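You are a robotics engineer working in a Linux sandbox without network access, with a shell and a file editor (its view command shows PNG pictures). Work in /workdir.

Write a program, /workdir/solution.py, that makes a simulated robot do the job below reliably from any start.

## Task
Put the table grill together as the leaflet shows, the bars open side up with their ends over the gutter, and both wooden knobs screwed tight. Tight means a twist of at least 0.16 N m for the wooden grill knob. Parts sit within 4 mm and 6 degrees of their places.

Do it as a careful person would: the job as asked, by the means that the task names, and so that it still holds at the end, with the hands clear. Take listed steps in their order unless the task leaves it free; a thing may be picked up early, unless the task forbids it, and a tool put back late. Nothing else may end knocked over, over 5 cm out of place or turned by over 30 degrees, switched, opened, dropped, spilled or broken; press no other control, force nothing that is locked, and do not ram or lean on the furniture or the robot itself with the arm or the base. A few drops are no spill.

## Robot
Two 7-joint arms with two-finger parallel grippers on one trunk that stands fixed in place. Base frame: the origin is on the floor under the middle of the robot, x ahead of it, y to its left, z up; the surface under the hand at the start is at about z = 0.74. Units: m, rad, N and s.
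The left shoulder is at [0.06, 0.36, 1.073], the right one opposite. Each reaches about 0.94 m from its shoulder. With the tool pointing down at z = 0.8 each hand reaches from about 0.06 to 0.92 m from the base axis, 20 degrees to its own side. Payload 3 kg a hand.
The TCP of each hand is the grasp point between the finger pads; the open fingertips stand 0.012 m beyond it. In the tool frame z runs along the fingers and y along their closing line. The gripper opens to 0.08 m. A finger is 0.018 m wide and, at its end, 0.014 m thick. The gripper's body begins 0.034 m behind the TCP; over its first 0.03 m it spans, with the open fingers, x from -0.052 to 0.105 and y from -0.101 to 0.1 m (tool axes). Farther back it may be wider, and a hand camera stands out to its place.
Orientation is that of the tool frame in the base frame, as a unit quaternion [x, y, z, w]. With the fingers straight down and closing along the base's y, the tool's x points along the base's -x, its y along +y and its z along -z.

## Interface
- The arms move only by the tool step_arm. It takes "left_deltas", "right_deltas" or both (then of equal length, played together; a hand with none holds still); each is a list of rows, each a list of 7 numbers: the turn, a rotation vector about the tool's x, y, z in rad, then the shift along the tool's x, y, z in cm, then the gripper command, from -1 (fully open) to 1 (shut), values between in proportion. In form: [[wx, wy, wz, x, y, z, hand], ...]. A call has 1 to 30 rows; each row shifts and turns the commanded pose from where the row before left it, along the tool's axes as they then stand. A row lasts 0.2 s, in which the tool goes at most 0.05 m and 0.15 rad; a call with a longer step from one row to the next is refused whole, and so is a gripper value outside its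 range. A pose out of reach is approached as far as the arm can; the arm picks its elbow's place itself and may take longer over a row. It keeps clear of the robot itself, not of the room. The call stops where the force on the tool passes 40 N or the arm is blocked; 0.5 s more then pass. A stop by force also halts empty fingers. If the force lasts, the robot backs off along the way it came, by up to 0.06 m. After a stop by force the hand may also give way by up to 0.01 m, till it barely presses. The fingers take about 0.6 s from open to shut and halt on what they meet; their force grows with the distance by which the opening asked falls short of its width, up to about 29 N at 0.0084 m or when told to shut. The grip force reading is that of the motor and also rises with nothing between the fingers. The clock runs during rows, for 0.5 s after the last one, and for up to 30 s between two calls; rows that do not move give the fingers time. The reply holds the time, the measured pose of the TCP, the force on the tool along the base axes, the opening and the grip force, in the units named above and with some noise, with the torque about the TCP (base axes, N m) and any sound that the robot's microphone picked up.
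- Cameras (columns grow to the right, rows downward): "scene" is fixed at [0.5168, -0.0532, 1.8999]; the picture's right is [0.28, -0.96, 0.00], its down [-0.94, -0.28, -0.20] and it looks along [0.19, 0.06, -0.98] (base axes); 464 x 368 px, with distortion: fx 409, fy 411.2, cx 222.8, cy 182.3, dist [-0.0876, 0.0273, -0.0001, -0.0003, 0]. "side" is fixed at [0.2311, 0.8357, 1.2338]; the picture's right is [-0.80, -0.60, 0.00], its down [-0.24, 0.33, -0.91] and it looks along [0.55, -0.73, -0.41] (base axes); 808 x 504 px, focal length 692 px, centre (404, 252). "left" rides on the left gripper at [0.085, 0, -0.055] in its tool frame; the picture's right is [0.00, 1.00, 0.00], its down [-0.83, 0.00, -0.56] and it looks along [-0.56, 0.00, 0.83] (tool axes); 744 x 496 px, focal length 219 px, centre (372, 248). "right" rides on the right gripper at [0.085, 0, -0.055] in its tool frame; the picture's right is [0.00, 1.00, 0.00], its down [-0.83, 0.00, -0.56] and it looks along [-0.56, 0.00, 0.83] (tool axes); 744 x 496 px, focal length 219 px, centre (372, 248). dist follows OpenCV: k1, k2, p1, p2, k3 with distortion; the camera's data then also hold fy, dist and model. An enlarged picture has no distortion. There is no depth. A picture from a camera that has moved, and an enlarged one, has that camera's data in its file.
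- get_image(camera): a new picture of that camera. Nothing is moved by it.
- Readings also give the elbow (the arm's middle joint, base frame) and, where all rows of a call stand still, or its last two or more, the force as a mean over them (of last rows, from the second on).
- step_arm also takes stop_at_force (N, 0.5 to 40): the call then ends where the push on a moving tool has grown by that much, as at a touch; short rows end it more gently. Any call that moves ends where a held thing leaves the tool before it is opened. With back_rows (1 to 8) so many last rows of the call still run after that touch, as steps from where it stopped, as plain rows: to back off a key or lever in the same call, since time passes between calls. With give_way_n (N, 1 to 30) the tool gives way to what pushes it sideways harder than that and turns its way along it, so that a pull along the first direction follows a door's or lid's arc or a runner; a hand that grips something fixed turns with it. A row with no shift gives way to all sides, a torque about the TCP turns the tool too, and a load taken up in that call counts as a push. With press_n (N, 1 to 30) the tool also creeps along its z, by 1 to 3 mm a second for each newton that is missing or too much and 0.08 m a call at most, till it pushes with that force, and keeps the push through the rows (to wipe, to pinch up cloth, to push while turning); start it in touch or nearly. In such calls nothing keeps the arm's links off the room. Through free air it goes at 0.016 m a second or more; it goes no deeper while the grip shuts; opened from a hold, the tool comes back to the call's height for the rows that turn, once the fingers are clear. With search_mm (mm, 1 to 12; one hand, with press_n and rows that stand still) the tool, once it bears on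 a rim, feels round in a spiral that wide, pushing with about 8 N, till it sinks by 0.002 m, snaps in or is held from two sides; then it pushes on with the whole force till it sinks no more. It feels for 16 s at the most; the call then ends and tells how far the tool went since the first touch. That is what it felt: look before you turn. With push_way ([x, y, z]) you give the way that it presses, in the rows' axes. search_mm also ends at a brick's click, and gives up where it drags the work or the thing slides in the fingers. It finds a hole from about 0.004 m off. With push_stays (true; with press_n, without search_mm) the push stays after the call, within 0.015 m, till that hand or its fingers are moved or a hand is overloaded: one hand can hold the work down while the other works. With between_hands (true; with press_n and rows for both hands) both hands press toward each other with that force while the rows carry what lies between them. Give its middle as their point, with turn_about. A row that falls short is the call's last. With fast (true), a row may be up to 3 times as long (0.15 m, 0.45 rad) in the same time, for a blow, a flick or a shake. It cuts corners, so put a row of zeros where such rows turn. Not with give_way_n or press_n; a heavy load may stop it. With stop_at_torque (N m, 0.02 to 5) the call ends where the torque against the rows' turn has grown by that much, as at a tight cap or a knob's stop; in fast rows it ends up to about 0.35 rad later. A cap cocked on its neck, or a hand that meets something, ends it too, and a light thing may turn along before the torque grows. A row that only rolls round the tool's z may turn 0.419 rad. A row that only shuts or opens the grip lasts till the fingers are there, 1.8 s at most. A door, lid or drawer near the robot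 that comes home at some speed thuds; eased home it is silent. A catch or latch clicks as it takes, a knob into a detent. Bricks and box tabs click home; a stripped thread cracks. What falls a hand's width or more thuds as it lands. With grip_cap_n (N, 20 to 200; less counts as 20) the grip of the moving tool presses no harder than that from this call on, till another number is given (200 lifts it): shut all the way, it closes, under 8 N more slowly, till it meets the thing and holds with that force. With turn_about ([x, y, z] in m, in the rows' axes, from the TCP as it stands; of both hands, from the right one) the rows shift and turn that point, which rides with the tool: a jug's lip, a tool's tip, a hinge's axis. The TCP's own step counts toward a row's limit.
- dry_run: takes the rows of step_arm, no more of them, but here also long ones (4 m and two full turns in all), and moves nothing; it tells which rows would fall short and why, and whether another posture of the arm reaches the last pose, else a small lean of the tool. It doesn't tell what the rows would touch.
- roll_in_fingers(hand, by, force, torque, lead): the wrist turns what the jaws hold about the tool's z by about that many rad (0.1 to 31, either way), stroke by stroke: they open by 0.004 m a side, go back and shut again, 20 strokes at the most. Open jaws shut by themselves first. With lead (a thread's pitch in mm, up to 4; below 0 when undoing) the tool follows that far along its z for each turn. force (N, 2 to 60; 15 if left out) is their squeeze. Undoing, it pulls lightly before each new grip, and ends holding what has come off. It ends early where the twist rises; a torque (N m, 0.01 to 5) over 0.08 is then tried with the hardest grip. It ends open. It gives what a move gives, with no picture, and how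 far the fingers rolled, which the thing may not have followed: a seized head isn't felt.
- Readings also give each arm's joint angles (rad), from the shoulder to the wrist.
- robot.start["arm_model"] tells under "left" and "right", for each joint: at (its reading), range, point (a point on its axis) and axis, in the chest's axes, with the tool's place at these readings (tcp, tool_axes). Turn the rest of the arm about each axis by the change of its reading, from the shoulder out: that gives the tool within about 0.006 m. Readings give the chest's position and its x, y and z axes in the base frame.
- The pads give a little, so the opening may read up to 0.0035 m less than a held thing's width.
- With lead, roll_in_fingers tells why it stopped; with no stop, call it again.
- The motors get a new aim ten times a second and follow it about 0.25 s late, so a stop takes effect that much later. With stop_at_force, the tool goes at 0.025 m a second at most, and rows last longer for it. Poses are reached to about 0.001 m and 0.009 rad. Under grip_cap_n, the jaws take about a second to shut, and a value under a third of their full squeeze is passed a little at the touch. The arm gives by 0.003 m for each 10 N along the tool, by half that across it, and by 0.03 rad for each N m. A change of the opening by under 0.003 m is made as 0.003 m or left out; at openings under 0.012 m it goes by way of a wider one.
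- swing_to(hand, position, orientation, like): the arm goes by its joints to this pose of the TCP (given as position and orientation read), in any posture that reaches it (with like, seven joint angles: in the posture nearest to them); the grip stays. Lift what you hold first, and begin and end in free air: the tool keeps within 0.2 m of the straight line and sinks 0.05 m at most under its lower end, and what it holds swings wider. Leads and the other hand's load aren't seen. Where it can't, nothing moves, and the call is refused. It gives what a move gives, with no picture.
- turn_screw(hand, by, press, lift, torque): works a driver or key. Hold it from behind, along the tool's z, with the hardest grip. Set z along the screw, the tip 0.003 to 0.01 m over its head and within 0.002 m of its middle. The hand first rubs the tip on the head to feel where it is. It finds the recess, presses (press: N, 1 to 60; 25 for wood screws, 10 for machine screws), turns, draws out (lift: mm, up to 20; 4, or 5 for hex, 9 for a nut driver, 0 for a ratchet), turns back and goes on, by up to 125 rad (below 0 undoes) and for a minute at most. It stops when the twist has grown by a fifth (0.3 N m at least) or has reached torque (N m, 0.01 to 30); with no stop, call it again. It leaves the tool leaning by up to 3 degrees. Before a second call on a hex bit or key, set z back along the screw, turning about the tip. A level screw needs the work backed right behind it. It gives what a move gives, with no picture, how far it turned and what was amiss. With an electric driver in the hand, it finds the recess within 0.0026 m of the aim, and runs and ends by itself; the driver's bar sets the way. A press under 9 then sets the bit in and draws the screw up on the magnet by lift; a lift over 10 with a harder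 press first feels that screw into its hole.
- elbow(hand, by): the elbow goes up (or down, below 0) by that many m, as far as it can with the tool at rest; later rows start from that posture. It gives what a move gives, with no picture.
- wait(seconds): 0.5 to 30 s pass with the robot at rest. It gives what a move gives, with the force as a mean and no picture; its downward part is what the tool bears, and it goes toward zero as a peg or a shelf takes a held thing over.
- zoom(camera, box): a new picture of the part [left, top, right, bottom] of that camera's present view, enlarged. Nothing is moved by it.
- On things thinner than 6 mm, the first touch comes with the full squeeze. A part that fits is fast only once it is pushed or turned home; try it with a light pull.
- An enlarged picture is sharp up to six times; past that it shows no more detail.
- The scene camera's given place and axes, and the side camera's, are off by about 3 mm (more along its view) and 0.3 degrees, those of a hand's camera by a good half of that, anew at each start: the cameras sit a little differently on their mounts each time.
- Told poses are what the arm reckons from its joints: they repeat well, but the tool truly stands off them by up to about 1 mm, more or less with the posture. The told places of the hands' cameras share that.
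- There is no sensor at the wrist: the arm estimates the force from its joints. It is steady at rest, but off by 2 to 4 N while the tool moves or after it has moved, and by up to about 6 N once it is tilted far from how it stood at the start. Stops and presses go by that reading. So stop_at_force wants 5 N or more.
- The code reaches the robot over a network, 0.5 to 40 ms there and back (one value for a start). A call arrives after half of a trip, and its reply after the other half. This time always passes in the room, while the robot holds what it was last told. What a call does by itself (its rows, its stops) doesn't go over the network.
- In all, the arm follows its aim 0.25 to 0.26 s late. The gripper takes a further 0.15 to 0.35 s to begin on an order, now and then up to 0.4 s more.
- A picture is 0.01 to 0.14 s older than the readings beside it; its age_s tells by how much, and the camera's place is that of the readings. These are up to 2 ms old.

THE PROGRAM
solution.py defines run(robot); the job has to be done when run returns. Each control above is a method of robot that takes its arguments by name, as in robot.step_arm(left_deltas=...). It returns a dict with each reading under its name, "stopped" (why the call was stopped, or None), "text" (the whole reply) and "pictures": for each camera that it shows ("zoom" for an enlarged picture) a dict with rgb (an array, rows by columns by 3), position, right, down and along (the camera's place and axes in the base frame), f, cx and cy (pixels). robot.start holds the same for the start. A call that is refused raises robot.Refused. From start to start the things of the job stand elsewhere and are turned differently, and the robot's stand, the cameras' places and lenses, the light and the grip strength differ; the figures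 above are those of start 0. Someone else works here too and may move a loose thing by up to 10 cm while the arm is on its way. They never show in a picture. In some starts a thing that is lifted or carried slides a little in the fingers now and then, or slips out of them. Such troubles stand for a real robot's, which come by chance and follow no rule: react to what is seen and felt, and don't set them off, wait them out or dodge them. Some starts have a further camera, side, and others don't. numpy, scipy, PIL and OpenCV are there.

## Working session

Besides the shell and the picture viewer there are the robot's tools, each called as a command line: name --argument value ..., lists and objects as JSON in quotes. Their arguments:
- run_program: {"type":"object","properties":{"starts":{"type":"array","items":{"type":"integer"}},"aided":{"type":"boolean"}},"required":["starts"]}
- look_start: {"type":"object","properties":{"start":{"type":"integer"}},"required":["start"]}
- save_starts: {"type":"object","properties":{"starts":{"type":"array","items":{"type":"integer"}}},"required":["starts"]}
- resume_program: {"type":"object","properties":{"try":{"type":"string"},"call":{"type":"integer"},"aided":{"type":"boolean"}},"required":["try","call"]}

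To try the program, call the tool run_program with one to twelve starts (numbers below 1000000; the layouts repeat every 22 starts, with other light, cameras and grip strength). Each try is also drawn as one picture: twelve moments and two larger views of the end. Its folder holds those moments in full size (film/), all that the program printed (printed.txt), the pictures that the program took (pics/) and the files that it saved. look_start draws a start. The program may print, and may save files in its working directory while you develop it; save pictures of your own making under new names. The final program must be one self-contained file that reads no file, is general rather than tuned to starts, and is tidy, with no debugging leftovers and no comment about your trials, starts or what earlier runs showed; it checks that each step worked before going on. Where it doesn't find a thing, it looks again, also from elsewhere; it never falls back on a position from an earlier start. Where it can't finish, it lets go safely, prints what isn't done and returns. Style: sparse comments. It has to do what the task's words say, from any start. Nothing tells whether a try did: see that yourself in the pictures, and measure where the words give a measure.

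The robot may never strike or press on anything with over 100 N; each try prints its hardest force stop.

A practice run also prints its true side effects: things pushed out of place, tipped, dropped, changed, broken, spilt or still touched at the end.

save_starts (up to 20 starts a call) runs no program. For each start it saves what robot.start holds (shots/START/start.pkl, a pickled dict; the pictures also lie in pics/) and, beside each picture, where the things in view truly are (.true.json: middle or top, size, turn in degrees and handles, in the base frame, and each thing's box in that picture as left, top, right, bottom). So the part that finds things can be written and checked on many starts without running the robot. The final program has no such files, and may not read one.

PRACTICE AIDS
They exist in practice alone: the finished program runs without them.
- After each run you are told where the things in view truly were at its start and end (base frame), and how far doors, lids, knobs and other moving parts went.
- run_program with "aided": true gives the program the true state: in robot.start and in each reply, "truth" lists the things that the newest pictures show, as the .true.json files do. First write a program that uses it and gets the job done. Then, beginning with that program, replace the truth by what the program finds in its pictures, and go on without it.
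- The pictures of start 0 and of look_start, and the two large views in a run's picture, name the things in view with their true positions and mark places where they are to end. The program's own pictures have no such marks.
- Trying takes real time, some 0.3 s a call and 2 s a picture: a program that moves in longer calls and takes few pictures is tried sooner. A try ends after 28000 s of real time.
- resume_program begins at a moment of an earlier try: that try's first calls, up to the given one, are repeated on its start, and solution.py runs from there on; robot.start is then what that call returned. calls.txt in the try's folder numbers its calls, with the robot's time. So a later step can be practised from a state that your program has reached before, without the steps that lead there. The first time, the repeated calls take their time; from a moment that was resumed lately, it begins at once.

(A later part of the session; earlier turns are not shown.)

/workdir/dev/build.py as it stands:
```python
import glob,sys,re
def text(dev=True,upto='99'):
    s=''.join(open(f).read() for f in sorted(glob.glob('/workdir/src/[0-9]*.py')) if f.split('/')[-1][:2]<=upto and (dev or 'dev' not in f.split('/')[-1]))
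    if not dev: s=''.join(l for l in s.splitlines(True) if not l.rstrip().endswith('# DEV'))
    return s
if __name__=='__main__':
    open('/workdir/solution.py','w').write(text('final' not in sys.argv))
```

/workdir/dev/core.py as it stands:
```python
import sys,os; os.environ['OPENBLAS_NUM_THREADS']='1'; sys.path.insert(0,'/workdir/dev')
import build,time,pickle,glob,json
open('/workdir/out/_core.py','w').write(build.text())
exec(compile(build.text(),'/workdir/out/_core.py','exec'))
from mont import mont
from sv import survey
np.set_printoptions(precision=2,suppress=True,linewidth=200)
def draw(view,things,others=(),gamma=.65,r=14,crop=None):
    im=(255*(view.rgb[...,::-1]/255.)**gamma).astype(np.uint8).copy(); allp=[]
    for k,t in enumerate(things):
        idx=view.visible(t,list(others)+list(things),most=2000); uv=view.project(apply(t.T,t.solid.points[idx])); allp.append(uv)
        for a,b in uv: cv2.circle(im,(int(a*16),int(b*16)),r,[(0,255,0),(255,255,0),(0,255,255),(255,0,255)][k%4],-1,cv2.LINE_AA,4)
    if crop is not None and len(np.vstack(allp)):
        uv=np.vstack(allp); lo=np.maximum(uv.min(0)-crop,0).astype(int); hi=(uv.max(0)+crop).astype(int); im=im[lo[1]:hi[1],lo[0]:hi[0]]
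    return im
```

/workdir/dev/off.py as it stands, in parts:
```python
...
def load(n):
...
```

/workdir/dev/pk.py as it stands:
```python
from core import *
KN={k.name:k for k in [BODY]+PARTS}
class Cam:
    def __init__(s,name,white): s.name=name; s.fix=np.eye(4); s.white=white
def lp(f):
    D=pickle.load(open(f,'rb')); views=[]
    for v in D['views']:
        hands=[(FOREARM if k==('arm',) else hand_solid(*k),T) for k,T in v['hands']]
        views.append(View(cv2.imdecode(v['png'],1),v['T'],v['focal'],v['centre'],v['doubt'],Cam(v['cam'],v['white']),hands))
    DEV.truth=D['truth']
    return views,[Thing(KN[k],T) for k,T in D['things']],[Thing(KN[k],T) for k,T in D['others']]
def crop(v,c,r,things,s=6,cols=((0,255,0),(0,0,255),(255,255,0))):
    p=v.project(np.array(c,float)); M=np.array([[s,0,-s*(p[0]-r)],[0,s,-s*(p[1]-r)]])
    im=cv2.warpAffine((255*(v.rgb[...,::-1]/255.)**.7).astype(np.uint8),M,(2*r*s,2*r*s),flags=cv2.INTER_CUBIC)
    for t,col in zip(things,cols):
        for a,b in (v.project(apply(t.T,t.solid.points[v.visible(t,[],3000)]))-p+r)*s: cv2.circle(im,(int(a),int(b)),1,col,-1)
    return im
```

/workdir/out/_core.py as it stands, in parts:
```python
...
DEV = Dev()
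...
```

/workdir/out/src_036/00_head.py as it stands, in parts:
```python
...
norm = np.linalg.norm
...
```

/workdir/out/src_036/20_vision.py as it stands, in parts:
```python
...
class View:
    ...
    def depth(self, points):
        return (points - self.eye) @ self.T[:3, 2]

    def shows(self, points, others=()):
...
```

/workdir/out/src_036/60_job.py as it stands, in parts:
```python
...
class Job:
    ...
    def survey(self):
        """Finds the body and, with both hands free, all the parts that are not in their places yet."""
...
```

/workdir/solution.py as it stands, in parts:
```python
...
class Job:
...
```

View /workdir/runs/036_start157/film.png

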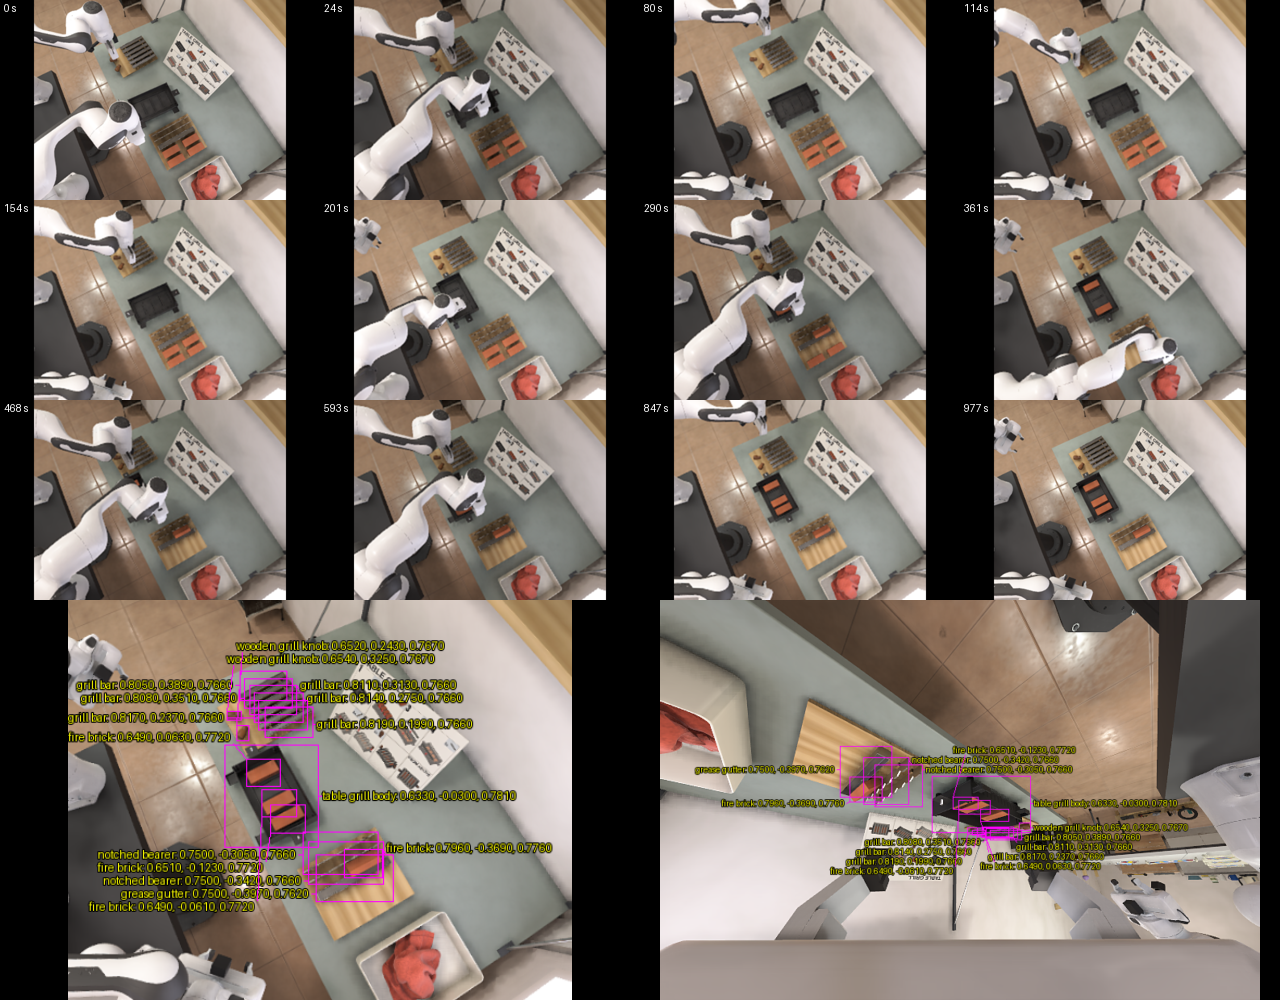

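```bash
cd /workdir/runs/036_start157; python3 - <<'E'
import json,cv2,numpy as np,glob
fs=sorted(glob.glob('pics/*_zoom.json'))[-45:]
out=[]
c=np.array([.796,-.369,.776])
for f in fs:
    j=json.load(open(f)); 
    p=np.array(j['position']);R=np.c_[j['right'],j['down'],j['along']]
    l=(c-p)@R
    if l[2]<=0: continue
    u=np.array([j['cx'],j['cy']])+j['f']*l[:2]/l[2]; r=int(.1*j['f']/l[2])
    im=cv2.imread(f[:-4]+'png')
    if not(0<u[0]<im.shape[1] and 0<u[1]<im.shape[0]): continue
    s=200/r
    out.append((r,f,cv2.warpAffine(im,np.array([[s,0,200-s*u[0]],[0,s,200-s*u[1]]]),(400,400),flags=cv2.INTER_CUBIC),tuple(np.round(p,2))))
seen={}
for o in sorted(out,key=lambda o:-o[0]): seen.setdefault(o[3],o)
o=list(seen.values())[:4]; print([(a[0],a[1],a[3]) for a in o])
cv2.imwrite('/workdir/dev/m.png',np.hstack([a[2] for a in o]))
E
awk '{print}' calls.txt | sed -n 255,300p | tr '\n' ';'
```

```text
[(362, 'pics/641_zoom.json', (np.float64(0.6), np.float64(-0.15), np.float64(1.07))), (360, 'pics/694_zoom.json', (np.float64(0.62), np.float64(-0.16), np.float64(1.07))), (359, 'pics/693_zoom.json', (np.float64(0.62), np.float64(0.17), np.float64(1.07))), (358, 'pics/640_zoom.json', (np.float64(0.6), np.float64(0.19), np.float64(1.07)))]
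255 357.9 s step_arm;256 359.7 s step_arm;257 361.2 s step_arm;258 361.3 s dry_run;259 367.6 s step_arm;260 367.6 s zoom;261 367.6 s zoom;262 367.6 s zoom;263 369.4 s step_arm;264 370.3 s step_arm;265 375.4 s step_arm;266 375.4 s zoom;267 375.5 s zoom;268 375.5 s zoom;269 377.4 s step_arm;270 379.1 s step_arm;271 379.1 s zoom;272 379.1 s zoom;273 379.2 s zoom;274 380.6 s step_arm;275 382.1 s step_arm;276 382.8 s step_arm;277 384.5 s step_arm;278 388.3 s swing_to;279 389.2 s step_arm;280 389.2 s zoom;281 389.2 s zoom;282 389.2 s zoom;283 389.2 s zoom;284 389.3 s zoom;285 389.3 s zoom;286 389.3 s zoom;287 389.3 s zoom;288 389.3 s zoom;289 389.7 s zoom;290 389.8 s zoom;291 393.1 s swing_to;292 393.1 s dry_run;293 394.2 s step_arm;294 394.2 s zoom;295 397.5 s swing_to;296 397.6 s dry_run;297 399.1 s step_arm;298 399.2 s zoom;299 399.2 s dry_run;300 401.7 s step_arm;
```

View /workdir/dev/m.png

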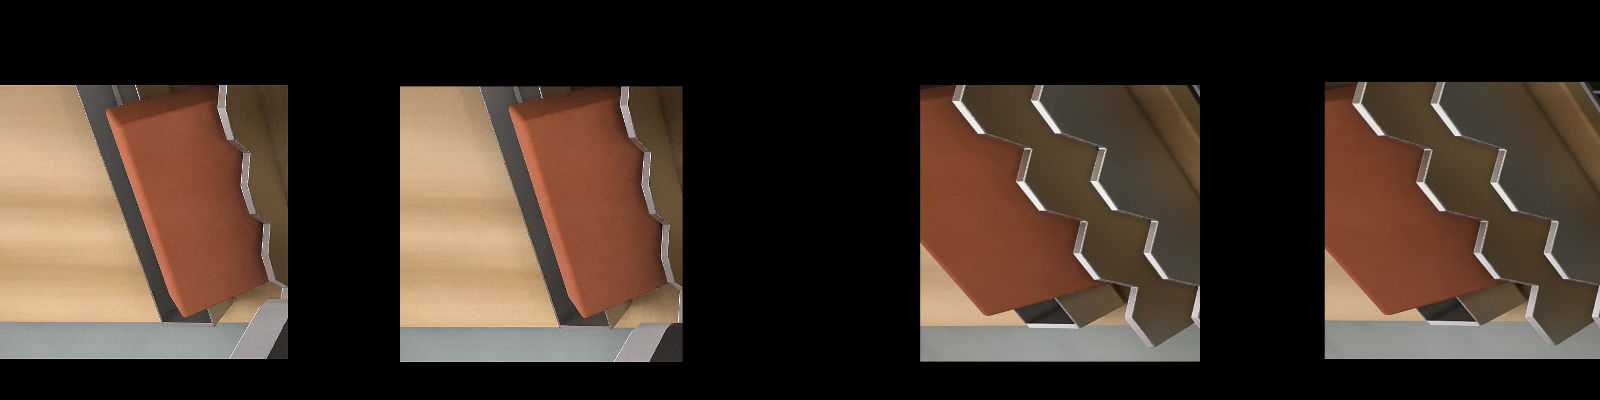

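```bash
cd /workdir; cat src/50_plan.py
```

```text
# ---------------------------------------------------------------- grasps and plans

class Grasp:
    """The tool's pose in a part's frame, what the jaws span there, and how much it is to be avoided.

    gaps are the ways to come down on the part: the room left beside it for the one finger and the other.
    Shutting may turn the part, into the grasp that this one becomes or, where that is open, by an unknown roll.
    """

    def __init__(self, T, width, cost, gaps):
        self.T, self.width, self.cost, self.gaps = T, width, cost, gaps
        self.wide = width + 2 * max(map(min, gaps))
        self.release = max(12, width + 4)
        self.becomes, self.rolls, self.leeway = self, False, 0


AWKWARD = 25
SNUG = [(1.5, 1.5), (2.5, 2.5), (4, 4), (7, 7)]
LOPSIDED = SNUG + [pair[::way] for pair in ((1.5, 2.5), (1.5, 4.5), (2.5, 32.5)) for way in (1, -1)]


def grasps(kind, width, tip, cost=0, pitches=(0, 6, 12, 20, 28), side=LEVEL, gaps=SNUG):
    """Grasps from above with the fingertips at that point, once the part is turned by side."""
    found = []
    for flip, pitch, sign in itertools.product((0, 180), pitches, (-1, 1)):
        T = inv(side) @ tool_down(np.add(tip, (0, 0, pitch / 12)), flip, sign * pitch) @ shift(z=-12)
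        if not any(np.allclose(twin @ T, grasp.T) for twin in kind.twins for grasp in found):
            found.append(Grasp(T, width, cost + pitch / 12, gaps))
    return found


def pinches(kind, width, y, z, openings):
    """Grasps on an upright sheet of a long part: at its middle or, at need, off it."""
    gaps = [((opening - width) / 2,) * 2 for opening in openings]
    return grasps(kind, width, (0, y, z), gaps=gaps) + [
        grasp for x in (-42, 42) for grasp in grasps(kind, width, (x, y, z), 4, (0, 15), gaps=gaps)]


def righting(kind, width, y, z):
    """Pinches on the sheet of a part that leans over, which set it upright as they shut."""
    found = []
    for side in (turn('x', 25), turn('x', 45)):
        sheet = apply(side, box([0], (y - width / 2, y + width / 2), (z, kind.solid.high[2])))[:, 1]
        tip = np.array([0, sheet.mean(), bottom(kind.solid, side) + z - kind.solid.low[2]])
        for grasp in grasps(kind, np.ptp(sheet), tip, 2, (0, 12, 24), side, [(3, 3)]):
            grasp.becomes = Grasp(shift(*(0, y, z) - tip) @ side @ grasp.T, width, 0, [(3, 3)])
            grasp.becomes.leeway = 1.5
            found.append(grasp)
    return found


def across(kind, rolls, offsets):
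    """Grasps over the whole width of a part that has rolled over, for passing it to the other hand."""
    found = []
    for side, x in itertools.product((turn('x', roll) for roll in rolls), offsets):
        corners = apply(side, kind.solid.corners)
        low, high = corners.min(0), corners.max(0)
        tip = x, (low[1] + high[1]) / 2, max(low[2] + .5, high[2] - 18)
        found += grasps(kind, high[1] - low[1], tip, 4 + abs(x) / 40, (0, 20), side)
    for grasp in found:
        grasp.rolls, grasp.leeway = (False, 0) if kind is BRICK else (True, 5)
    return found


AXIAL = grasps(KNOB, 32, (0, 0, 2), 0, (0,), turn('y', -90))[0]
GRASPS = {
    BODY: [grasp for sign in (-1, 1) for side, tips in ((LEVEL, box(range(-105, 106, 35), [86.5], [53])),
                                                        (turn('z', 90), box((-42, 42), [141.5], [66])))
           for tip in tips for grasp in grasps(BODY, 3, tip * (1, sign, 1), 0, (0, 12, 24), side, [(8.5, 8.5)])]
    + [grasp for u in (-162, 162) for grasp in grasps(BODY, 40, (u, 0, 51), 2, (0, 12))],
    BRICK: [grasp for z, cost in ((-2.5, 0), (2, .5), (4.5, 2))
            for grasp in grasps(BRICK, 45, (0, 0, z), cost, gaps=LOPSIDED)],
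    BEARER: pinches(BEARER, 4, 0, 2.5, (12, 18)),
    GUTTER: pinches(GUTTER, 2.4, 13.5, -2, (8, 12)),
    BAR: pinches(BAR, 2, 10.9, 1.6, (8,)),
    # A lying knob taken aslant from its head's side can be stood on its stud by the same hand.
    KNOB: ([Grasp(tool_down((12, 0, 2), 0, -pitch), 32, cost, SNUG) for pitch, cost in ((45, 0), (40, .3), (35, .6))]
           + grasps(KNOB, 24, (-17, 0, -12), 0, (0, 15)) + grasps(KNOB, 32, (11, 0, -12), 0, (0, 15))
           + grasps(KNOB, 52, (0, 0, -10), 2, (0,), turn('z', 90)) + [AXIAL]
           + grasps(KNOB, 24, (0, 0, 8), 1, (0, 30), turn('y', 90))),
}
RESCUES = {
    BRICK: across(BRICK, [90], (0, 30)),
    BEARER: righting(BEARER, 4, 0, 2.5) + across(BEARER, (70, 90, 110), (0, -42, 42)),
    GUTTER: righting(GUTTER, 2.4, 13.5, -2) + across(GUTTER, (70, 90, 110, 180), (0, -25, 25)),
    BAR: righting(BAR, 2, 10.9, 1.6) + across(BAR, range(60, 181, 20), (0, -35, 35)),
}


class Slot:
    """A part's place in the body's frame."""

    def __init__(self, kind, T):
        self.kind, self.T = kind, T
        # Where a wall is too near for the fingers, a brick is set on one edge and let go leaning.
        leans = (0, 5, -5, 8, -8, 11, -11) if kind is BRICK else (0,)
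        edges = [shift(0, -22.5 * np.sign(lean), -12.5) for lean in leans]
        self.releases = [T @ edge @ turn('x', lean) @ inv(edge) for lean, edge in zip(leans, edges)]

        walls = box((.35 * T[0, 3], .83 * T[0, 3]) if kind is KNOB else (-145, 145), (-90, 90), (20, 82))
        self.surroundings = np.r_[apply(T, kind.solid.corners), apply(raised(T, 40), kind.solid.corners), walls]
        self.slack = 11 if kind is KNOB else 4.5
        self.hops = [(0, 0)] + [(size * u, size * v) for size in (1, 1.8) for u, v in ((1, 0), (-1, 0), (0, 1), (0, -1))]

    def nearest(self, thing, body):
        """Of the part's like poses in this place, the one nearest to the thing's."""
        return min((self.T @ twin for twin in self.kind.twins), key=lambda T: gap(body.T @ T, thing.T)[1])

    def miss(self, thing, body):
        """How far, and by what angle, the thing is off this place."""
        between = inv(body.T @ self.nearest(thing, body)) @ thing.T
        if self.kind is KNOB:
            return norm(between[:3, 3]), np.degrees(np.arccos(min(1, between[0, 0])))
        step = step_between(LEVEL, between)
        # A bar's roll shows poorly, and its notches leave it none.
        return norm(step[:3]), np.degrees(norm(step[3:] * (.5 if self.kind is BAR else 1, 1, 1)))

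    def offside(self, thing, body):
        """How far the ends of a part that is still held are from where they can drop into place."""
        ends = box((thing.solid.low[0], thing.solid.high[0]), [0], [0])
        off = apply(thing.T, ends) - apply(body.T @ self.nearest(thing, body), ends)
        return max(norm(off[:, :2], axis=1).max() - 1.5 - 2 * (self.kind is BRICK), off[:, 2].max() - self.slack,
                   np.ptp(off[:, 2]) - 3 if self.kind is not KNOB else 0)

    def holds(self, thing, body):
        """Whether the part sits here; a knob need only be on its stud."""
        far, angle = self.miss(thing, body)
        return far < 12 and angle < 12 if self.kind is KNOB else far < 3.3 and angle < 4.8


STEPS = [
    [Slot(BRICK, shift(u, 0, 32.5) @ turn('z', 90)) for u in (-94.5, 94.5)],
    [Slot(BRICK, shift(u, 0, 32.5) @ turn('z', 90)) for u in (-31.5, 31.5)],
    [Slot(BEARER, shift(0, v, z)) for v, z in ((72, 77), (-72, 71))],
    [Slot(GUTTER, shift(0, -103.5, 57))],
    [Slot(BAR, shift(u, -6.4, 87.4) @ turn('z', 90) @ turn('y', -2.4)) for u in range(-105, 106, 42)],
    [Slot(KNOB, shift(u, 0, EAR_TOP + 26) @ turn('y', -90)) for u in (-STUD_U, STUD_U)],
]


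def hand_room(T, opening, things, floor):
    """The clearance of the hand, and of the space that its jaws shut on, from the things, the floor and the table's back."""
    solid = hand_solid(opening)
    corners = apply(T, solid.corners)
    heights = corners[:, 2] - np.where(solid.corners[:, 2] > -10, floor - 1.5, TABLE + 18)
    back = TABLE_BACK + 10 + .4 * (corners[:, 2] - TABLE) - corners[:, 0]
    room = clearance(solid, T, things, min(6, heights.min(), back.min()))
    return clearance(jaw_space(opening), T, things, room) if room > -.3 and opening > 20 else room


def tightness(room):
    return np.inf if room < -.3 else 3 / max(room, .7) - .5 + 4 * max(0, .7 - room)


def first(items):
    return items[0]


def pose_cost(arm, T):
    return arm.strain(T) + 6 * abs(T[2, 1]) if T[2, 2] < -.54 else np.inf


def take_cost(arm, thing, grasp, things, room, slack=0):
    """The cost of taking a thing so, and the tool's pose and opening to do it with."""
    best, base = (np.inf, None, None), pose_cost(arm, thing.T @ grasp.T) + grasp.cost
    if base < np.inf:
        others = [other for other in things if other is not thing]
        floor = bottom(thing.solid, thing.T)
        for a, b in grasp.gaps[::-1]:
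            T, opening = thing.T @ grasp.T @ shift(y=(a - b) / 2), grasp.width + a + b
            cost = base + abs(a - b) / 40 + room.overhang(T) / (8 if thing.kind is BRICK else 80)
            cost += AWKWARD * room.obstructs(T, opening)
            if cost + tightness(min(a, b) + .5) < best[0]:
                cost += tightness(min(hand_room(T, opening, others, floor) + slack, min(a, b) + .5))
                best = min(best, (cost, T, opening), key=first)
    return best


def give_cost(arm, slot, body, grasp, things, near=None):
    """The cost of leaving a part in that slot, and the tool's pose for it; one that is like near is preferred."""
    best = np.inf, None
    tools = [body.T @ release @ twin @ grasp.T for release in slot.releases for twin in slot.kind.twins]
    costs = [pose_cost(arm, T) + (0 if near is None else gap(near, T)[1] / 8) for T in tools]
    for cost, T in sorted(zip(costs, tools), key=first):
        for drop in (0, 1.5, 3):
            if cost + drop / 2 < best[0]:
                room = hand_room(raised(T, drop), grasp.release - 2, things, TABLE)
                best = min(best, (cost + drop / 2 + tightness(room), raised(T, drop)), key=first)
    return best


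def meeting(tools, ceiling, body):
    """The cost and pose of a part in free air in which each arm reaches its tool pose in the part's frame."""
    left, right = (tools[arm][:3, 2] for arm in sorted(tools, key=lambda arm: -arm.side))
    level = pose(axes=Rotation.align_vectors([0, 1, 0], right - left)[0].as_matrix())
    options = []
    for yaw, lean, roll in itertools.product((0, -25, 25), (0, -25, 25), range(0, 360, 30)):
        R = turn('z', yaw) @ turn('x', lean) @ turn('y', roll) @ level
        if max((R @ T)[2, 2] for T in tools.values()) < .2:
            low = min(bottom(hand_solid(50), R @ T) for T in tools.values())
            for place in ((660, 250), (660, -250), (640, 180), (640, -180), (660, 0)):
                M = shift(*place, ceiling + 20 - low) @ R
                cost = sum(max(arm.strain(M @ T), arm.strain(M @ T @ shift(z=-70))) for arm, T in tools.items())
                over = (abs(apply(inv(body.T), M[:3, 3])[:2]) < (200, 140)).all()
                options.append((cost + (M[2, 3] - TABLE) / 80 + over, M))
    return min(options + [(np.inf, None)], key=first)


class Route:
    """How a part gets into a slot: straight, or passed from hand to hand where its grasp won't do."""

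    def __init__(self, job, slot):
        self.job, self.slot, self.kind, self.known = job, slot, slot.kind, {}

    def onward(self, arm, held, passes):
        """The cost from that hold on, and the other hand's (twin, grasp) if the part has to be passed."""
        if (arm, held, passes) not in self.known:
            if passes == 0:
                step = give_cost(arm, self.slot, self.job.body, held, self.job.things)[0], None
            else:
                step = self.onward(arm, held, 0)
                step = step if step[0] < np.inf else self.passing(arm, held, passes)
            self.known[arm, held, passes] = step
        return self.known[arm, held, passes]

    def passing(self, arm, held, passes):
        other, options = self.job.rig.other(arm), []
        for grasp in GRASPS[self.kind]:
            cost = self.onward(other, grasp, passes - 1)[0] + grasp.cost + 5
            for twin in self.kind.twins[::6 if self.kind is KNOB else 1]:
                T = twin @ grasp.T
                if cost < np.inf and T[:3, 2] @ held.T[:3, 2] < .4:
                    room = clearance(hand_solid(grasp.wide), T, [Hand(held.wide, held.T)], 12)
                    options.append((cost + tightness(room / 2 - 2) - .5 * T[:3, 2] @ held.T[:3, 2], twin, grasp))
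        for cost, twin, grasp in sorted(options, key=first)[:4]:
            if cost < np.inf:
                cost += meeting({arm: held.T, other: twin @ grasp.T}, self.job.ceiling, self.job.body)[0]
            if cost < np.inf:
                return cost, (twin, grasp)
        return np.inf, None

    def takes(self, things):
        """Each way to take one of the things: (cost, arm, thing, twin, grasp)."""
        job = self.job
        for thing, arm in itertools.product(things, job.rig.arms):
            way, lying = norm(thing.place - job.body.place) / 300, thing.T
            others = [other for other in job.things if other is not thing]
            usable = list(itertools.product(self.kind.twins, GRASPS[self.kind]))
            if thing.lean > 14:
                usable += [(twin, grasp) for twin, grasp in itertools.product(self.kind.twins, RESCUES[self.kind])
                           if abs((lying @ twin @ grasp.T)[2, 1]) < .27]
            for twin, grasp in usable:
                cost = take_cost(arm, Thing(self.kind, lying @ twin), grasp, others, job.room)[0]
                if cost < np.inf:
                    yield cost + way + job.misgiving(thing, lying @ twin @ grasp.T), arm, thing, twin, grasp

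    def best_take(self, things):
        takes, best = sorted(self.takes(things), key=first), (np.inf, None)
        for passes in range(3):
            for cost, arm, thing, twin, grasp in takes:
                if cost + 5 * passes < best[0]:
                    cost += self.onward(arm, grasp.becomes, passes)[0]
                    best = min(best, (cost, (arm, thing, twin, grasp)), key=first)
            if best[0] < AWKWARD:
                break
        return best

    def best_shove(self, things, limit):
        """A short slide that makes one of the things cheaper to take than limit: (arm, tool pose, shift)."""
        job, best, things = self.job, (limit, None), things * (self.kind is not BEARER)
        for length, thing, angle in itertools.product((15, 35, 65, 100, 135), things, range(0, 360, 45)):
            if length > 65 and best[0] < np.inf:
                break
            lying, others = thing.T, [other for other in job.things if other is not thing]
            move = length * turn('z', heading(lying[:3, 0]) + angle)[:3, 0]
            way = [shift(*share * move) @ lying for share in (0, .25, .5, .75, 1)]
            rooms = [clearance(thing.solid, T, others, 3) for T in way]
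            if bottom(thing.solid, lying) < TABLE + 4:
                rooms = [min(room, job.room.around(apply(T, thing.solid.spots)).min()) for room, T in zip(rooms, way)]
            if min(rooms) > rooms[0] - 1 and way[-1][0, 3] > min(lying[0, 3], job.room.front + 55):
                thing.T = way[-1]
                cost, thing.T = self.best_take([thing])[0] + 1 + length / 12, lying
                if cost < best[0]:
                    strain, arm, T = fingertip_on(job.rig.arms, thing, move, others, job.room)
                    best = min(best, (cost + strain / 10, (arm, T, move)), key=first)
        DEV.log('shove', limit, best[0], best[1] and (best[1][0].name, best[1][1][:3].T.ravel(), best[1][2]))  # DEV
        return best[1]

    def best_retreat(self, knob):
        """A take of a knob and a shift that brings it well back from its board's edge: (arm, twin, grasp, shift)."""
        job, lying = self.job, knob.T
        others = [other for other in job.things if other is not knob]

        def risk(move):
            midway, end = (clearance(knob.solid, shift(*share * move) @ lying, others, 30) for share in (.5, 1))
            margins = np.array([job.room.brink(knob, move) - 18, end - 16, 2 * midway - 6])
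            return np.exp(-margins / 7).sum() + norm(move) / 80

        takes = sorted(self.takes([knob]), key=first)
        for move in sorted(grid((-70, -70), (70, 70), 10, 0), key=risk)[:8]:
            for cost, arm, _, twin, grasp in takes:
                there = take_cost(arm, Thing(KNOB, shift(*move) @ lying @ twin), grasp, others, job.room)[0]
                if there < cost + 1 and move.any():
                    return arm, twin, grasp, move


def fingertip_on(arms, thing, move, others, room):
    """The cost, arm and tool pose for pressing on a thing, at its middle if that is in reach, to slide it by move."""
    points = apply(thing.T, thing.solid.points)
    top = points[np.argsort(norm(points[:, :2] - thing.place[:2], axis=1))[:len(points) // 3], 2].max()
    points, options = points[points[:, 2] > top - 1], []
    for arm, share in itertools.product(arms, (0, .5, .8)):
        near = points[np.argmin(norm(points - arm.shoulder, axis=1))]
        spot = (*thing.place[:2] + share * (near - thing.place)[:2], top)
        for yaw, pitch in itertools.product(range(0, 360, 30), (0, -15, 15, -30, 30, -40, 40, -50, 50)):
            T = tool_down(spot, yaw, pitch) @ shift(-9 * np.sign(pitch), 0, -12)
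            ends = T, shift(*move) @ T
            cost = 30 * share + abs(pitch) / 12 + max(pose_cost(arm, end) + room.overhang(end) / 8 for end in ends)
            if cost < np.inf:
                cost += tightness(min(hand_room(end, 2, others, TABLE) for end in ends))
            options.append((cost, arm, T))
    return min(options, key=first)


def resting_place(arm, things, room):
    """The tool's pose for setting its load down: where it was taken, or else on the nearest free spot."""
    load, spots = arm.load, grid((580, -560), (860, 560), 20, TABLE)
    spots = spots[room.around(spots) > 20]
    spots = spots[np.argsort(norm(spots - load.place, axis=1))]
    places = (shift(*spot) @ turn('z', yaw) @ rest
              for rest, spot, yaw in itertools.product(load.kind.rests, spots, range(0, 360, 30)))
    for P in itertools.chain([load.origin], places):
        T = P @ inv(arm.in_hand)
        free = P is load.origin or room.around(apply(P, load.solid.spots[:100])).min() > 8
        if (free and pose_cost(arm, T) < 6 and clearance(load.solid, P, things, 25) > (24 if P is not load.origin else 0)
                and hand_room(T, arm.grasp.release, things, bottom(load.solid, P)) > -.3):
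            return T
    raise Trouble(f'there is nowhere to put the {load.kind.name} down')


def footing(places, yaw, room, parts):
    """For the body at each of those places: how far its feet are from any edge, and it from any part."""
    axes = turn('z', yaw)[:3, :3]
    feet = room.around(places[:, None] + box((-128, 128), (-73, 73), [0]) @ axes.T).min(1) - 11
    points = np.vstack([apply(part.T, part.solid.points[::12]) for part in parts] + [np.zeros(3)])
    local = abs((points[None] - places[:, None]) @ axes)[..., :2]
    sizes = np.where(points[:, 2:] > TABLE + 42, (192, 123), (143, 88))
    return np.minimum(feet, (local - sizes).max(2).min(1))


def station(arms, body, room, parts):
    """The pose of the body in which the hands reach all its places and it hinders the taking of no part."""
    left, right = arms
    points = np.vstack([apply(part.T, part.solid.points[::12]) for part in parts] + [np.zeros(3)])
    holds = {part: [T for twin in part.kind.twins for grasp in GRASPS[part.kind]
                    for T in [part.T @ twin @ grasp.T] if T[2, 2] < -.96][::2] for part in parts}

    def spare(arm, T, point, yaw=0, pitch=0):
        return arm.posture(tool_down(apply(T, np.array(point)), yaw, pitch))[0]

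    def awkwardness(T):
        reach = [spare(left, T, (u, 0, 100), 0, 6) for u in (-110, 110)]
        reach += [max(spare(arm, T, (u, 0, 110)) for arm in arms) for u in (-STUD_U, STUD_U)]
        if any(part.kind in (BRICK, BEARER, GUTTER) for part in parts):
            reach += [spare(right, T, (0, v, 90), 90, pitch) for v, pitch in ((72, 0), (-72, 0), (-118, 12))]
            reach += [spare(right, T, (u, 0, 45), 0, 6) for u in (-110, 110)]
        stand = footing(T[None, :3, 3], heading(T[:3, 0]), room, parts)[0]
        ears = (abs(apply(inv(T), points)[:, :2]) - (192, 20)).max(1).min()
        way, angle = gap(body.T, T)
        return (np.exp((16 - min(reach)) / 8) + np.exp((16 - stand) / 8) + np.exp((12 - ears) / 8)
                + way / 400 + angle / 150 + 1.5 * (T is not body.T))

    def hindrance(part, T):
        rooms = []
        for hold in holds[part]:
            rooms.append(clearance(hand_solid(30), hold, [Thing(BODY, T)], 10))
            if rooms[-1] == 10:
                break
        return min(4, np.exp((6 - max(rooms + [0])) / 3))

    poses = [shift(x, y, body.place[2]) @ turn('z', yaw)
             for x in range(610, 711, 10) for y in range(-160, 121, 10) for yaw in (-90, 90)
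             if abs(wrap(yaw - heading(body.T[:3, 0]))) < 110]
    best = np.inf, body.T
    for cost, T in sorted(((awkwardness(T), T) for T in poses + [body.T]), key=first):
        if cost < best[0]:
            cost += sum(hindrance(part, T) - hindrance(part, shift(z=-1000)) for part in parts)
            best = min(best, (cost, T), key=first)
    return best[1]


def body_way(body, goal, room, parts):
    """Poses that slide the body to the goal, in each as near to it as there is room for."""
    yaw, angle = heading(body.T[:3, 0]), wrap(heading(goal[:3, 0]) - heading(body.T[:3, 0]))
    way, places = [body.T], grid((600, -200), (820, 200), 6, body.place[2])
    for turned in np.arange(0, angle, np.copysign(15, angle))[:-1]:
        stand = np.minimum(*(footing(places, yaw + turned + a, room, parts) for a in (0, np.copysign(10, angle))))
        cost = np.exp((16 - stand) / 6) + norm(places - goal[:3, 3], axis=1) / 40
        way.append(shift(*places[np.argmin(cost + norm(places - way[-1][:3, 3], axis=1) / 100)]) @ turn('z', yaw + turned))
    return way + [goal]


def sampled(way, length, angle):
    """Poses along the way, at most that far apart, with its corners rounded and its ends eased."""
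    steps = []
    for A, B in zip(way, way[1:]):
        count = int(np.divide(gap(A, B), (length, angle)).max()) + 1
        steps += [step_between(A, B) / count] * count
    window = np.hanning(int(12 / angle) + 3)[1:-1]
    steps = np.transpose([np.convolve(column, window / window.sum()) for column in np.transpose(steps)])
    return list(itertools.accumulate(steps, nudged, initial=way[0]))[1:]


def wall_grips(arms, way, things, misgiving):
    """A grasp on the body's walls for each hand, with which both can follow the way."""
    poses, options = way[:1] + sampled(way, 80, 30), []
    for arm in arms:
        options.append([])
        for grasp in GRASPS[BODY]:
            strains = [arm.strain(T @ grasp.T) for T in poses]
            rolls = [arm.posture(T @ grasp.T)[2] for T in poses]
            if max(strains) < np.inf and abs(np.diff(rolls)).max() < 90:
                cost = max(strains) + grasp.cost + tightness(hand_room(way[0] @ grasp.T, grasp.wide, things, TABLE))
                options[-1].append((cost + misgiving(way[0] @ grasp.T), grasp))
    pairs = []
    for (a, left), (b, right) in itertools.product(*options):
        apart = norm(left.T[:3, 3] - right.T[:3, 3])
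        abreast = min((T @ left.T)[1, 3] - (T @ right.T)[1, 3] for T in poses)
        offset = norm(left.T[:2, 3] + right.T[:2, 3]) / 2
        if apart > 150 and abreast > 60 and a + b < np.inf:
            pairs.append((a + b + offset / 60 + 150 / abreast, left, right))
    for _, left, right in sorted(pairs, key=first):
        if clearance(hand_solid(20), left.T, [Hand(20, right.T)], 40) > 35:
            return dict(zip(arms, (left, right)))
    return {}


class Hand:
    def __init__(self, opening, T):
        self.solid, self.T = hand_solid(opening), T
```

```bash
cd /workdir; cat dev/tail_resume.py; grep -n "" runs/036_start157/calls.txt | sed -n 195,262p | cut -d: -f2 | tr '\n' ';'
```

```text
_run = run
def run(robot):
    global Job
    start = dict(robot.start)
    if 'left' not in start['pictures']:
        start.update(robot.wait(seconds=.5))
        start['pictures'] = {}
        for cam in ('left', 'right', 'scene'):
            reply = robot.get_image(camera=cam); start['pictures'][cam] = reply['pictures'][cam]
        DEV.truth = reply['truth']
    class Shim:
        def __getattr__(self, name): return start if name == 'start' else getattr(robot, name)
    job = Job(Shim())
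    job.rig.grip({arm: 80 if arm.width > 20 or arm.width < 1 else 12 for arm in job.rig.arms})
    job.rig.play({arm: arm.through([raised(arm.T, 70)]) for arm in job.rig.arms if arm.T[2, 3] < 900} or {job.rig.left: [job.rig.left.T]})
    for arm in job.rig.arms:
        arm.opening = 80; job.park(arm); job.rig.calibrate(arm)
    DEV.truth = robot.get_image(camera='scene')['truth']
    true = DEV.true_things()
    job.body = [t for t in true if t.kind is BODY][0]
    for step in STEPS:
        for slot in step:
            for t in true:
                if t.kind is slot.kind and norm(t.place - (job.body.T @ slot.T)[:3, 3]) < 6:
                    t.T = job.body.T @ slot.T; job.filled[slot] = t; job.parts.append(t)
    if any(s.kind is BAR for s in job.filled):
        for slot in STEPS[0] + STEPS[1] + STEPS[2]:
            if slot not in job.filled:
                t = Thing(slot.kind, job.body.T @ slot.T); job.filled[slot] = t; job.parts.append(t)
    job.ground = ConvexHull(np.array([[530, -520], [920, -520], [920, 560], [530, 560]])).equations
    def once(views):
        job.body.match = 0; del job.fit_body
    job.fit_body = once
    DEV.log('resumed', len(job.filled))
    Job = lambda robot: job
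    _run(robot)
195 257.1 s zoom;196 260.5 s swing_to;197 260.5 s dry_run;198 262.1 s step_arm;199 262.1 s zoom;200 265.5 s swing_to;201 265.5 s dry_run;202 267.3 s step_arm;203 267.3 s zoom;204 267.3 s dry_run;205 269.8 s step_arm;206 269.8 s zoom;207 269.9 s dry_run;208 272.4 s step_arm;209 272.4 s zoom;210 289.7 s zoom;211 289.8 s zoom;212 289.9 s zoom;213 289.9 s zoom;214 290.2 s zoom;215 290.3 s zoom;216 306.0 s zoom;217 306.0 s zoom;218 306.1 s zoom;219 306.1 s zoom;220 310.8 s zoom;221 310.8 s zoom;222 315.8 s swing_to;223 316.7 s step_arm;224 316.7 s dry_run;225 320.4 s step_arm;226 320.4 s zoom;227 321.9 s step_arm;228 322.0 s zoom;229 323.2 s step_arm;230 325.5 s step_arm;231 327.0 s step_arm;232 328.5 s step_arm;233 328.6 s dry_run;234 335.2 s step_arm;235 336.1 s step_arm;236 336.2 s zoom;237 336.2 s zoom;238 336.2 s zoom;239 337.9 s step_arm;240 343.0 s step_arm;241 343.0 s zoom;242 343.0 s zoom;243 343.1 s zoom;244 344.9 s step_arm;245 346.6 s step_arm;246 346.6 s zoom;247 346.6 s zoom;248 346.7 s zoom;249 347.5 s dry_run;250 352.8 s step_arm;251 352.9 s zoom;252 354.4 s step_arm;253 354.4 s zoom;254 355.6 s step_arm;255 357.9 s step_arm;256 359.7 s step_arm;257 361.2 s step_arm;258 361.3 s dry_run;259 367.6 s step_arm;260 367.6 s zoom;261 367.6 s zoom;262 367.6 s zoom;
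```

```bash
cd /workdir/dev; cp ../solution.py ../out/final_036.py; python3 build.py; cat tail_resume.py >> ../solution.py; cat >> ../solution.py <<'E'


class Done(BaseException): pass
def _stop(self, slot): raise Done()
Job.fill = _stop
_run2 = run
def run(robot):
    try: _run2(robot)
    except Done: pass
E
```

```text
(no output)
```

resume_program --try "036_start157" --call 276 --aided true

```text
start 157: the program ran to its end; ended at 446 s after 49 calls; force stops 0; side effects: none; picture: runs/037_start157/film.png
truly, at the start (base frame, m): table grill body middle [0.719, -0.137, 0.781], turned -3.0 degrees; grill bar middle [0.805, 0.389, 0.766], turned -86.0 degrees; grill bar middle [0.808, 0.351, 0.766], turned -86.0 degrees; grill bar middle [0.811, 0.313, 0.766], turned -86.0 degrees; grill bar middle [0.814, 0.275, 0.766], turned -86.0 degrees; grill bar middle [0.817, 0.237, 0.766], turned -86.0 degrees; grill bar middle [0.819, 0.199, 0.766], turned -86.0 degrees; notched bearer middle [0.75, -0.305, 0.766], turned 0.0 degrees; notched bearer middle [0.75, -0.342, 0.766], turned 0.0 degrees; grease gutter middle [0.75, -0.39, 0.762], turned 0.0 degrees; fire brick middle [0.678, -0.444, 0.763], turned -90.0 degrees; fire brick middle [0.678, -0.508, 0.763], turned -90.0 degrees; fire brick middle [0.822, -0.444, 0.763], turned -90.0 degrees; fire brick middle [0.822, -0.508, 0.763], turned -90.0 degrees; wooden grill knob middle [0.623, 0.32, 0.767], turned 49.0 degrees; wooden grill knob middle [0.625, 0.24, 0.767], turned -61.0 degrees
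truly, at the end (base frame, m): table grill body middle [0.633, -0.03, 0.781], turned -90.0 degrees; grill bar middle [0.805, 0.389, 0.766], turned -86.0 degrees; grill bar middle [0.808, 0.351, 0.766], turned -86.0 degrees; grill bar middle [0.811, 0.313, 0.766], turned -86.0 degrees; grill bar middle [0.814, 0.275, 0.766], turned -86.0 degrees; grill bar middle [0.817, 0.237, 0.766], turned -86.0 degrees; grill bar middle [0.819, 0.199, 0.766], turned -86.0 degrees; notched bearer middle [0.75, -0.305, 0.766], turned 0.0 degrees; notched bearer middle [0.75, -0.342, 0.766], turned 0.0 degrees; grease gutter middle [0.75, -0.397, 0.762], turned -1.0 degrees; fire brick middle [0.651, -0.123, 0.772], turned -90.0 degrees; fire brick middle [0.649, 0.063, 0.772], turned -90.0 degrees; fire brick middle [0.796, -0.369, 0.776], turned -91.0 degrees; fire brick middle [0.649, -0.061, 0.772], turned -89.0 degrees; wooden grill knob middle [0.654, 0.325, 0.767], turned 64.0 degrees; wooden grill knob middle [0.652, 0.243, 0.767], turned 123.0 degrees
```

```bash
cd /workdir/dev; cut -c1-220 ../runs/037_start157/log.txt | tail -22; cat > t.py <<'E'
from pk import *
f=glob.glob('../runs/037_start157/*survey.pkl')[0]; print(f)
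V,T,O=lp(f); c=(796,-369,776)
print([t for t in DEV.truth if norm(np.array(t['centre'])*1000-c)<60])
row=[cv2.resize(crop(v,c,int(130*v.focal/v.depth(np.array(c,float))),[t for t in T if norm(t.place-c)<60],s=2),(500,500)) for v in V if v.shows(np.array([c],float))[0]]
cv2.imwrite('m.png',np.hstack(row))
E
python3 t.py
```

```text
[3 387s]    swung left (0.33 0.17) [ -42.7  -51.4   19.3  170.8   51.7   61.7 -101.2]
[5 388s] pads left 0.67 [0.3 1.9 0.7]
[7 393s]    swung right (0.42 0.20) [ -43.   -51.5   19.7  170.8   52.    61.8 -101.3]
[9 394s] pads right 0.66 [ 1.3 -0.1 -2.8]
[9 394s] resumed 3
[21 399s]    swung left (0.56 0.37) [ 4.  35.4 -1.3 72.9  1.1 83.7  2.7]
[25 403s]    swung right (0.30 0.37) [ 2.5 35.3 -0.9 73.   0.6 83.8  1.5]
[34 410s] survey body [650.  -29.6 740.5] yaw -89.8 pitch 0.0 roll 0.0 m 0.00 err[-0.5  0.4  0.5] 0
[34 410s]   review brick [648.8  63.6 772.1] yaw 0.1 pitch -0.1 roll -0.2 m 0.75 err[-0.2  0.6  0.1] 0 (1.81 0.22) 0.74
[34 410s]   review brick [ 650.  -122.9  772.2] yaw 0.1 pitch -0.1 roll -0.7 m 0.75 err[-1.   0.1  0.2] 0 (1.53 0.72) 0.74
[34 410s]   review brick [649.1 -60.5 772.1] yaw 0.6 pitch 0.0 roll -0.4 m 0.77 err[0.1 0.5 0.1] 0 (1.48 0.61) 0.76
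[36 410s]   weighed brick [ 794.1 -360.6  784.9] yaw -0.3 pitch 8.1 roll 94.2 m 0.29 err[-1.9  8.4  8.9] 8 0.44 -> brick [ 794.4 -360.9  784.7] yaw -0.9 pitch 7.6 roll 95.0 m 0.12 err[-1.6  8.1  8.7] 8 0.27
[38 410s]   weighed brick [649.5  38.8 800.8] yaw -1.0 pitch 1.2 roll -7.2 m 0.32 err[  0.5 -24.2  28.8] 2 0.47 -> brick [649.   39.1 799.3] yaw 0.1 pitch 0.1 roll -6.4 m 0.34 err[  0.  -23.9  27.3] 0 0.49
[40 410s]   weighed brick [ 647.3 -127.4  804.2] yaw -0.8 pitch 2.0 roll 76.5 m 0.31 err[-3.7 -4.4 32.2] 2 0.46 -> brick [ 647.1 -127.6  804.3] yaw -0.6 pitch 2.0 roll 76.5 m 0.20 err[-3.9 -4.6 32.3] 2 0.33
[42 410s]   weighed brick [646.2 -87.6 836. ] yaw 0.2 pitch 0.1 roll -1.7 m 0.38 err[ -2.8 -26.6  64. ] 1 0.53 -> brick [646.3 -87.3 834.7] yaw 0.1 pitch 0.0 roll -1.6 m 0.27 err[ -2.7 -26.3  62.7] 1 0.41
[44 410s]   weighed brick [ 647.2 -132.4  806.9] yaw 179.8 pitch -1.0 roll 7.2 m 0.36 err[-3.8 -9.4 34.9] 1 0.51 -> brick [ 646.7 -132.1  806.7] yaw 180.0 pitch 0.3 roll 5.2 m 0.31 err[-4.3 -9.1 34.7] 0 0.44
[44 410s]   parts (3 2 1 6 2)
../runs/037_start157/d044_survey.pkl
[{'name': 'notched bearer', 'centre': [0.75, -0.342, 0.766], 'size': [0.278, 0.004, 0.03], 'yaw': 0.0, 'tilt': 4, 'foot_top_z': [0.751, 0.781]}, {'name': 'grease gutter', 'centre': [0.75, -0.397, 0.762], 'size': [0.264, 0.029, 0.022], 'yaw': -1.0, 'tilt': 0, 'foot_top_z': [0.751, 0.773]}, {'name': 'fire brick', 'centre': [0.796, -0.369, 0.776], 'size': [0.045, 0.11, 0.025], 'yaw': -91.0, 'tilt': 46, 'foot_top_z': [0.751, 0.801]}]
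```

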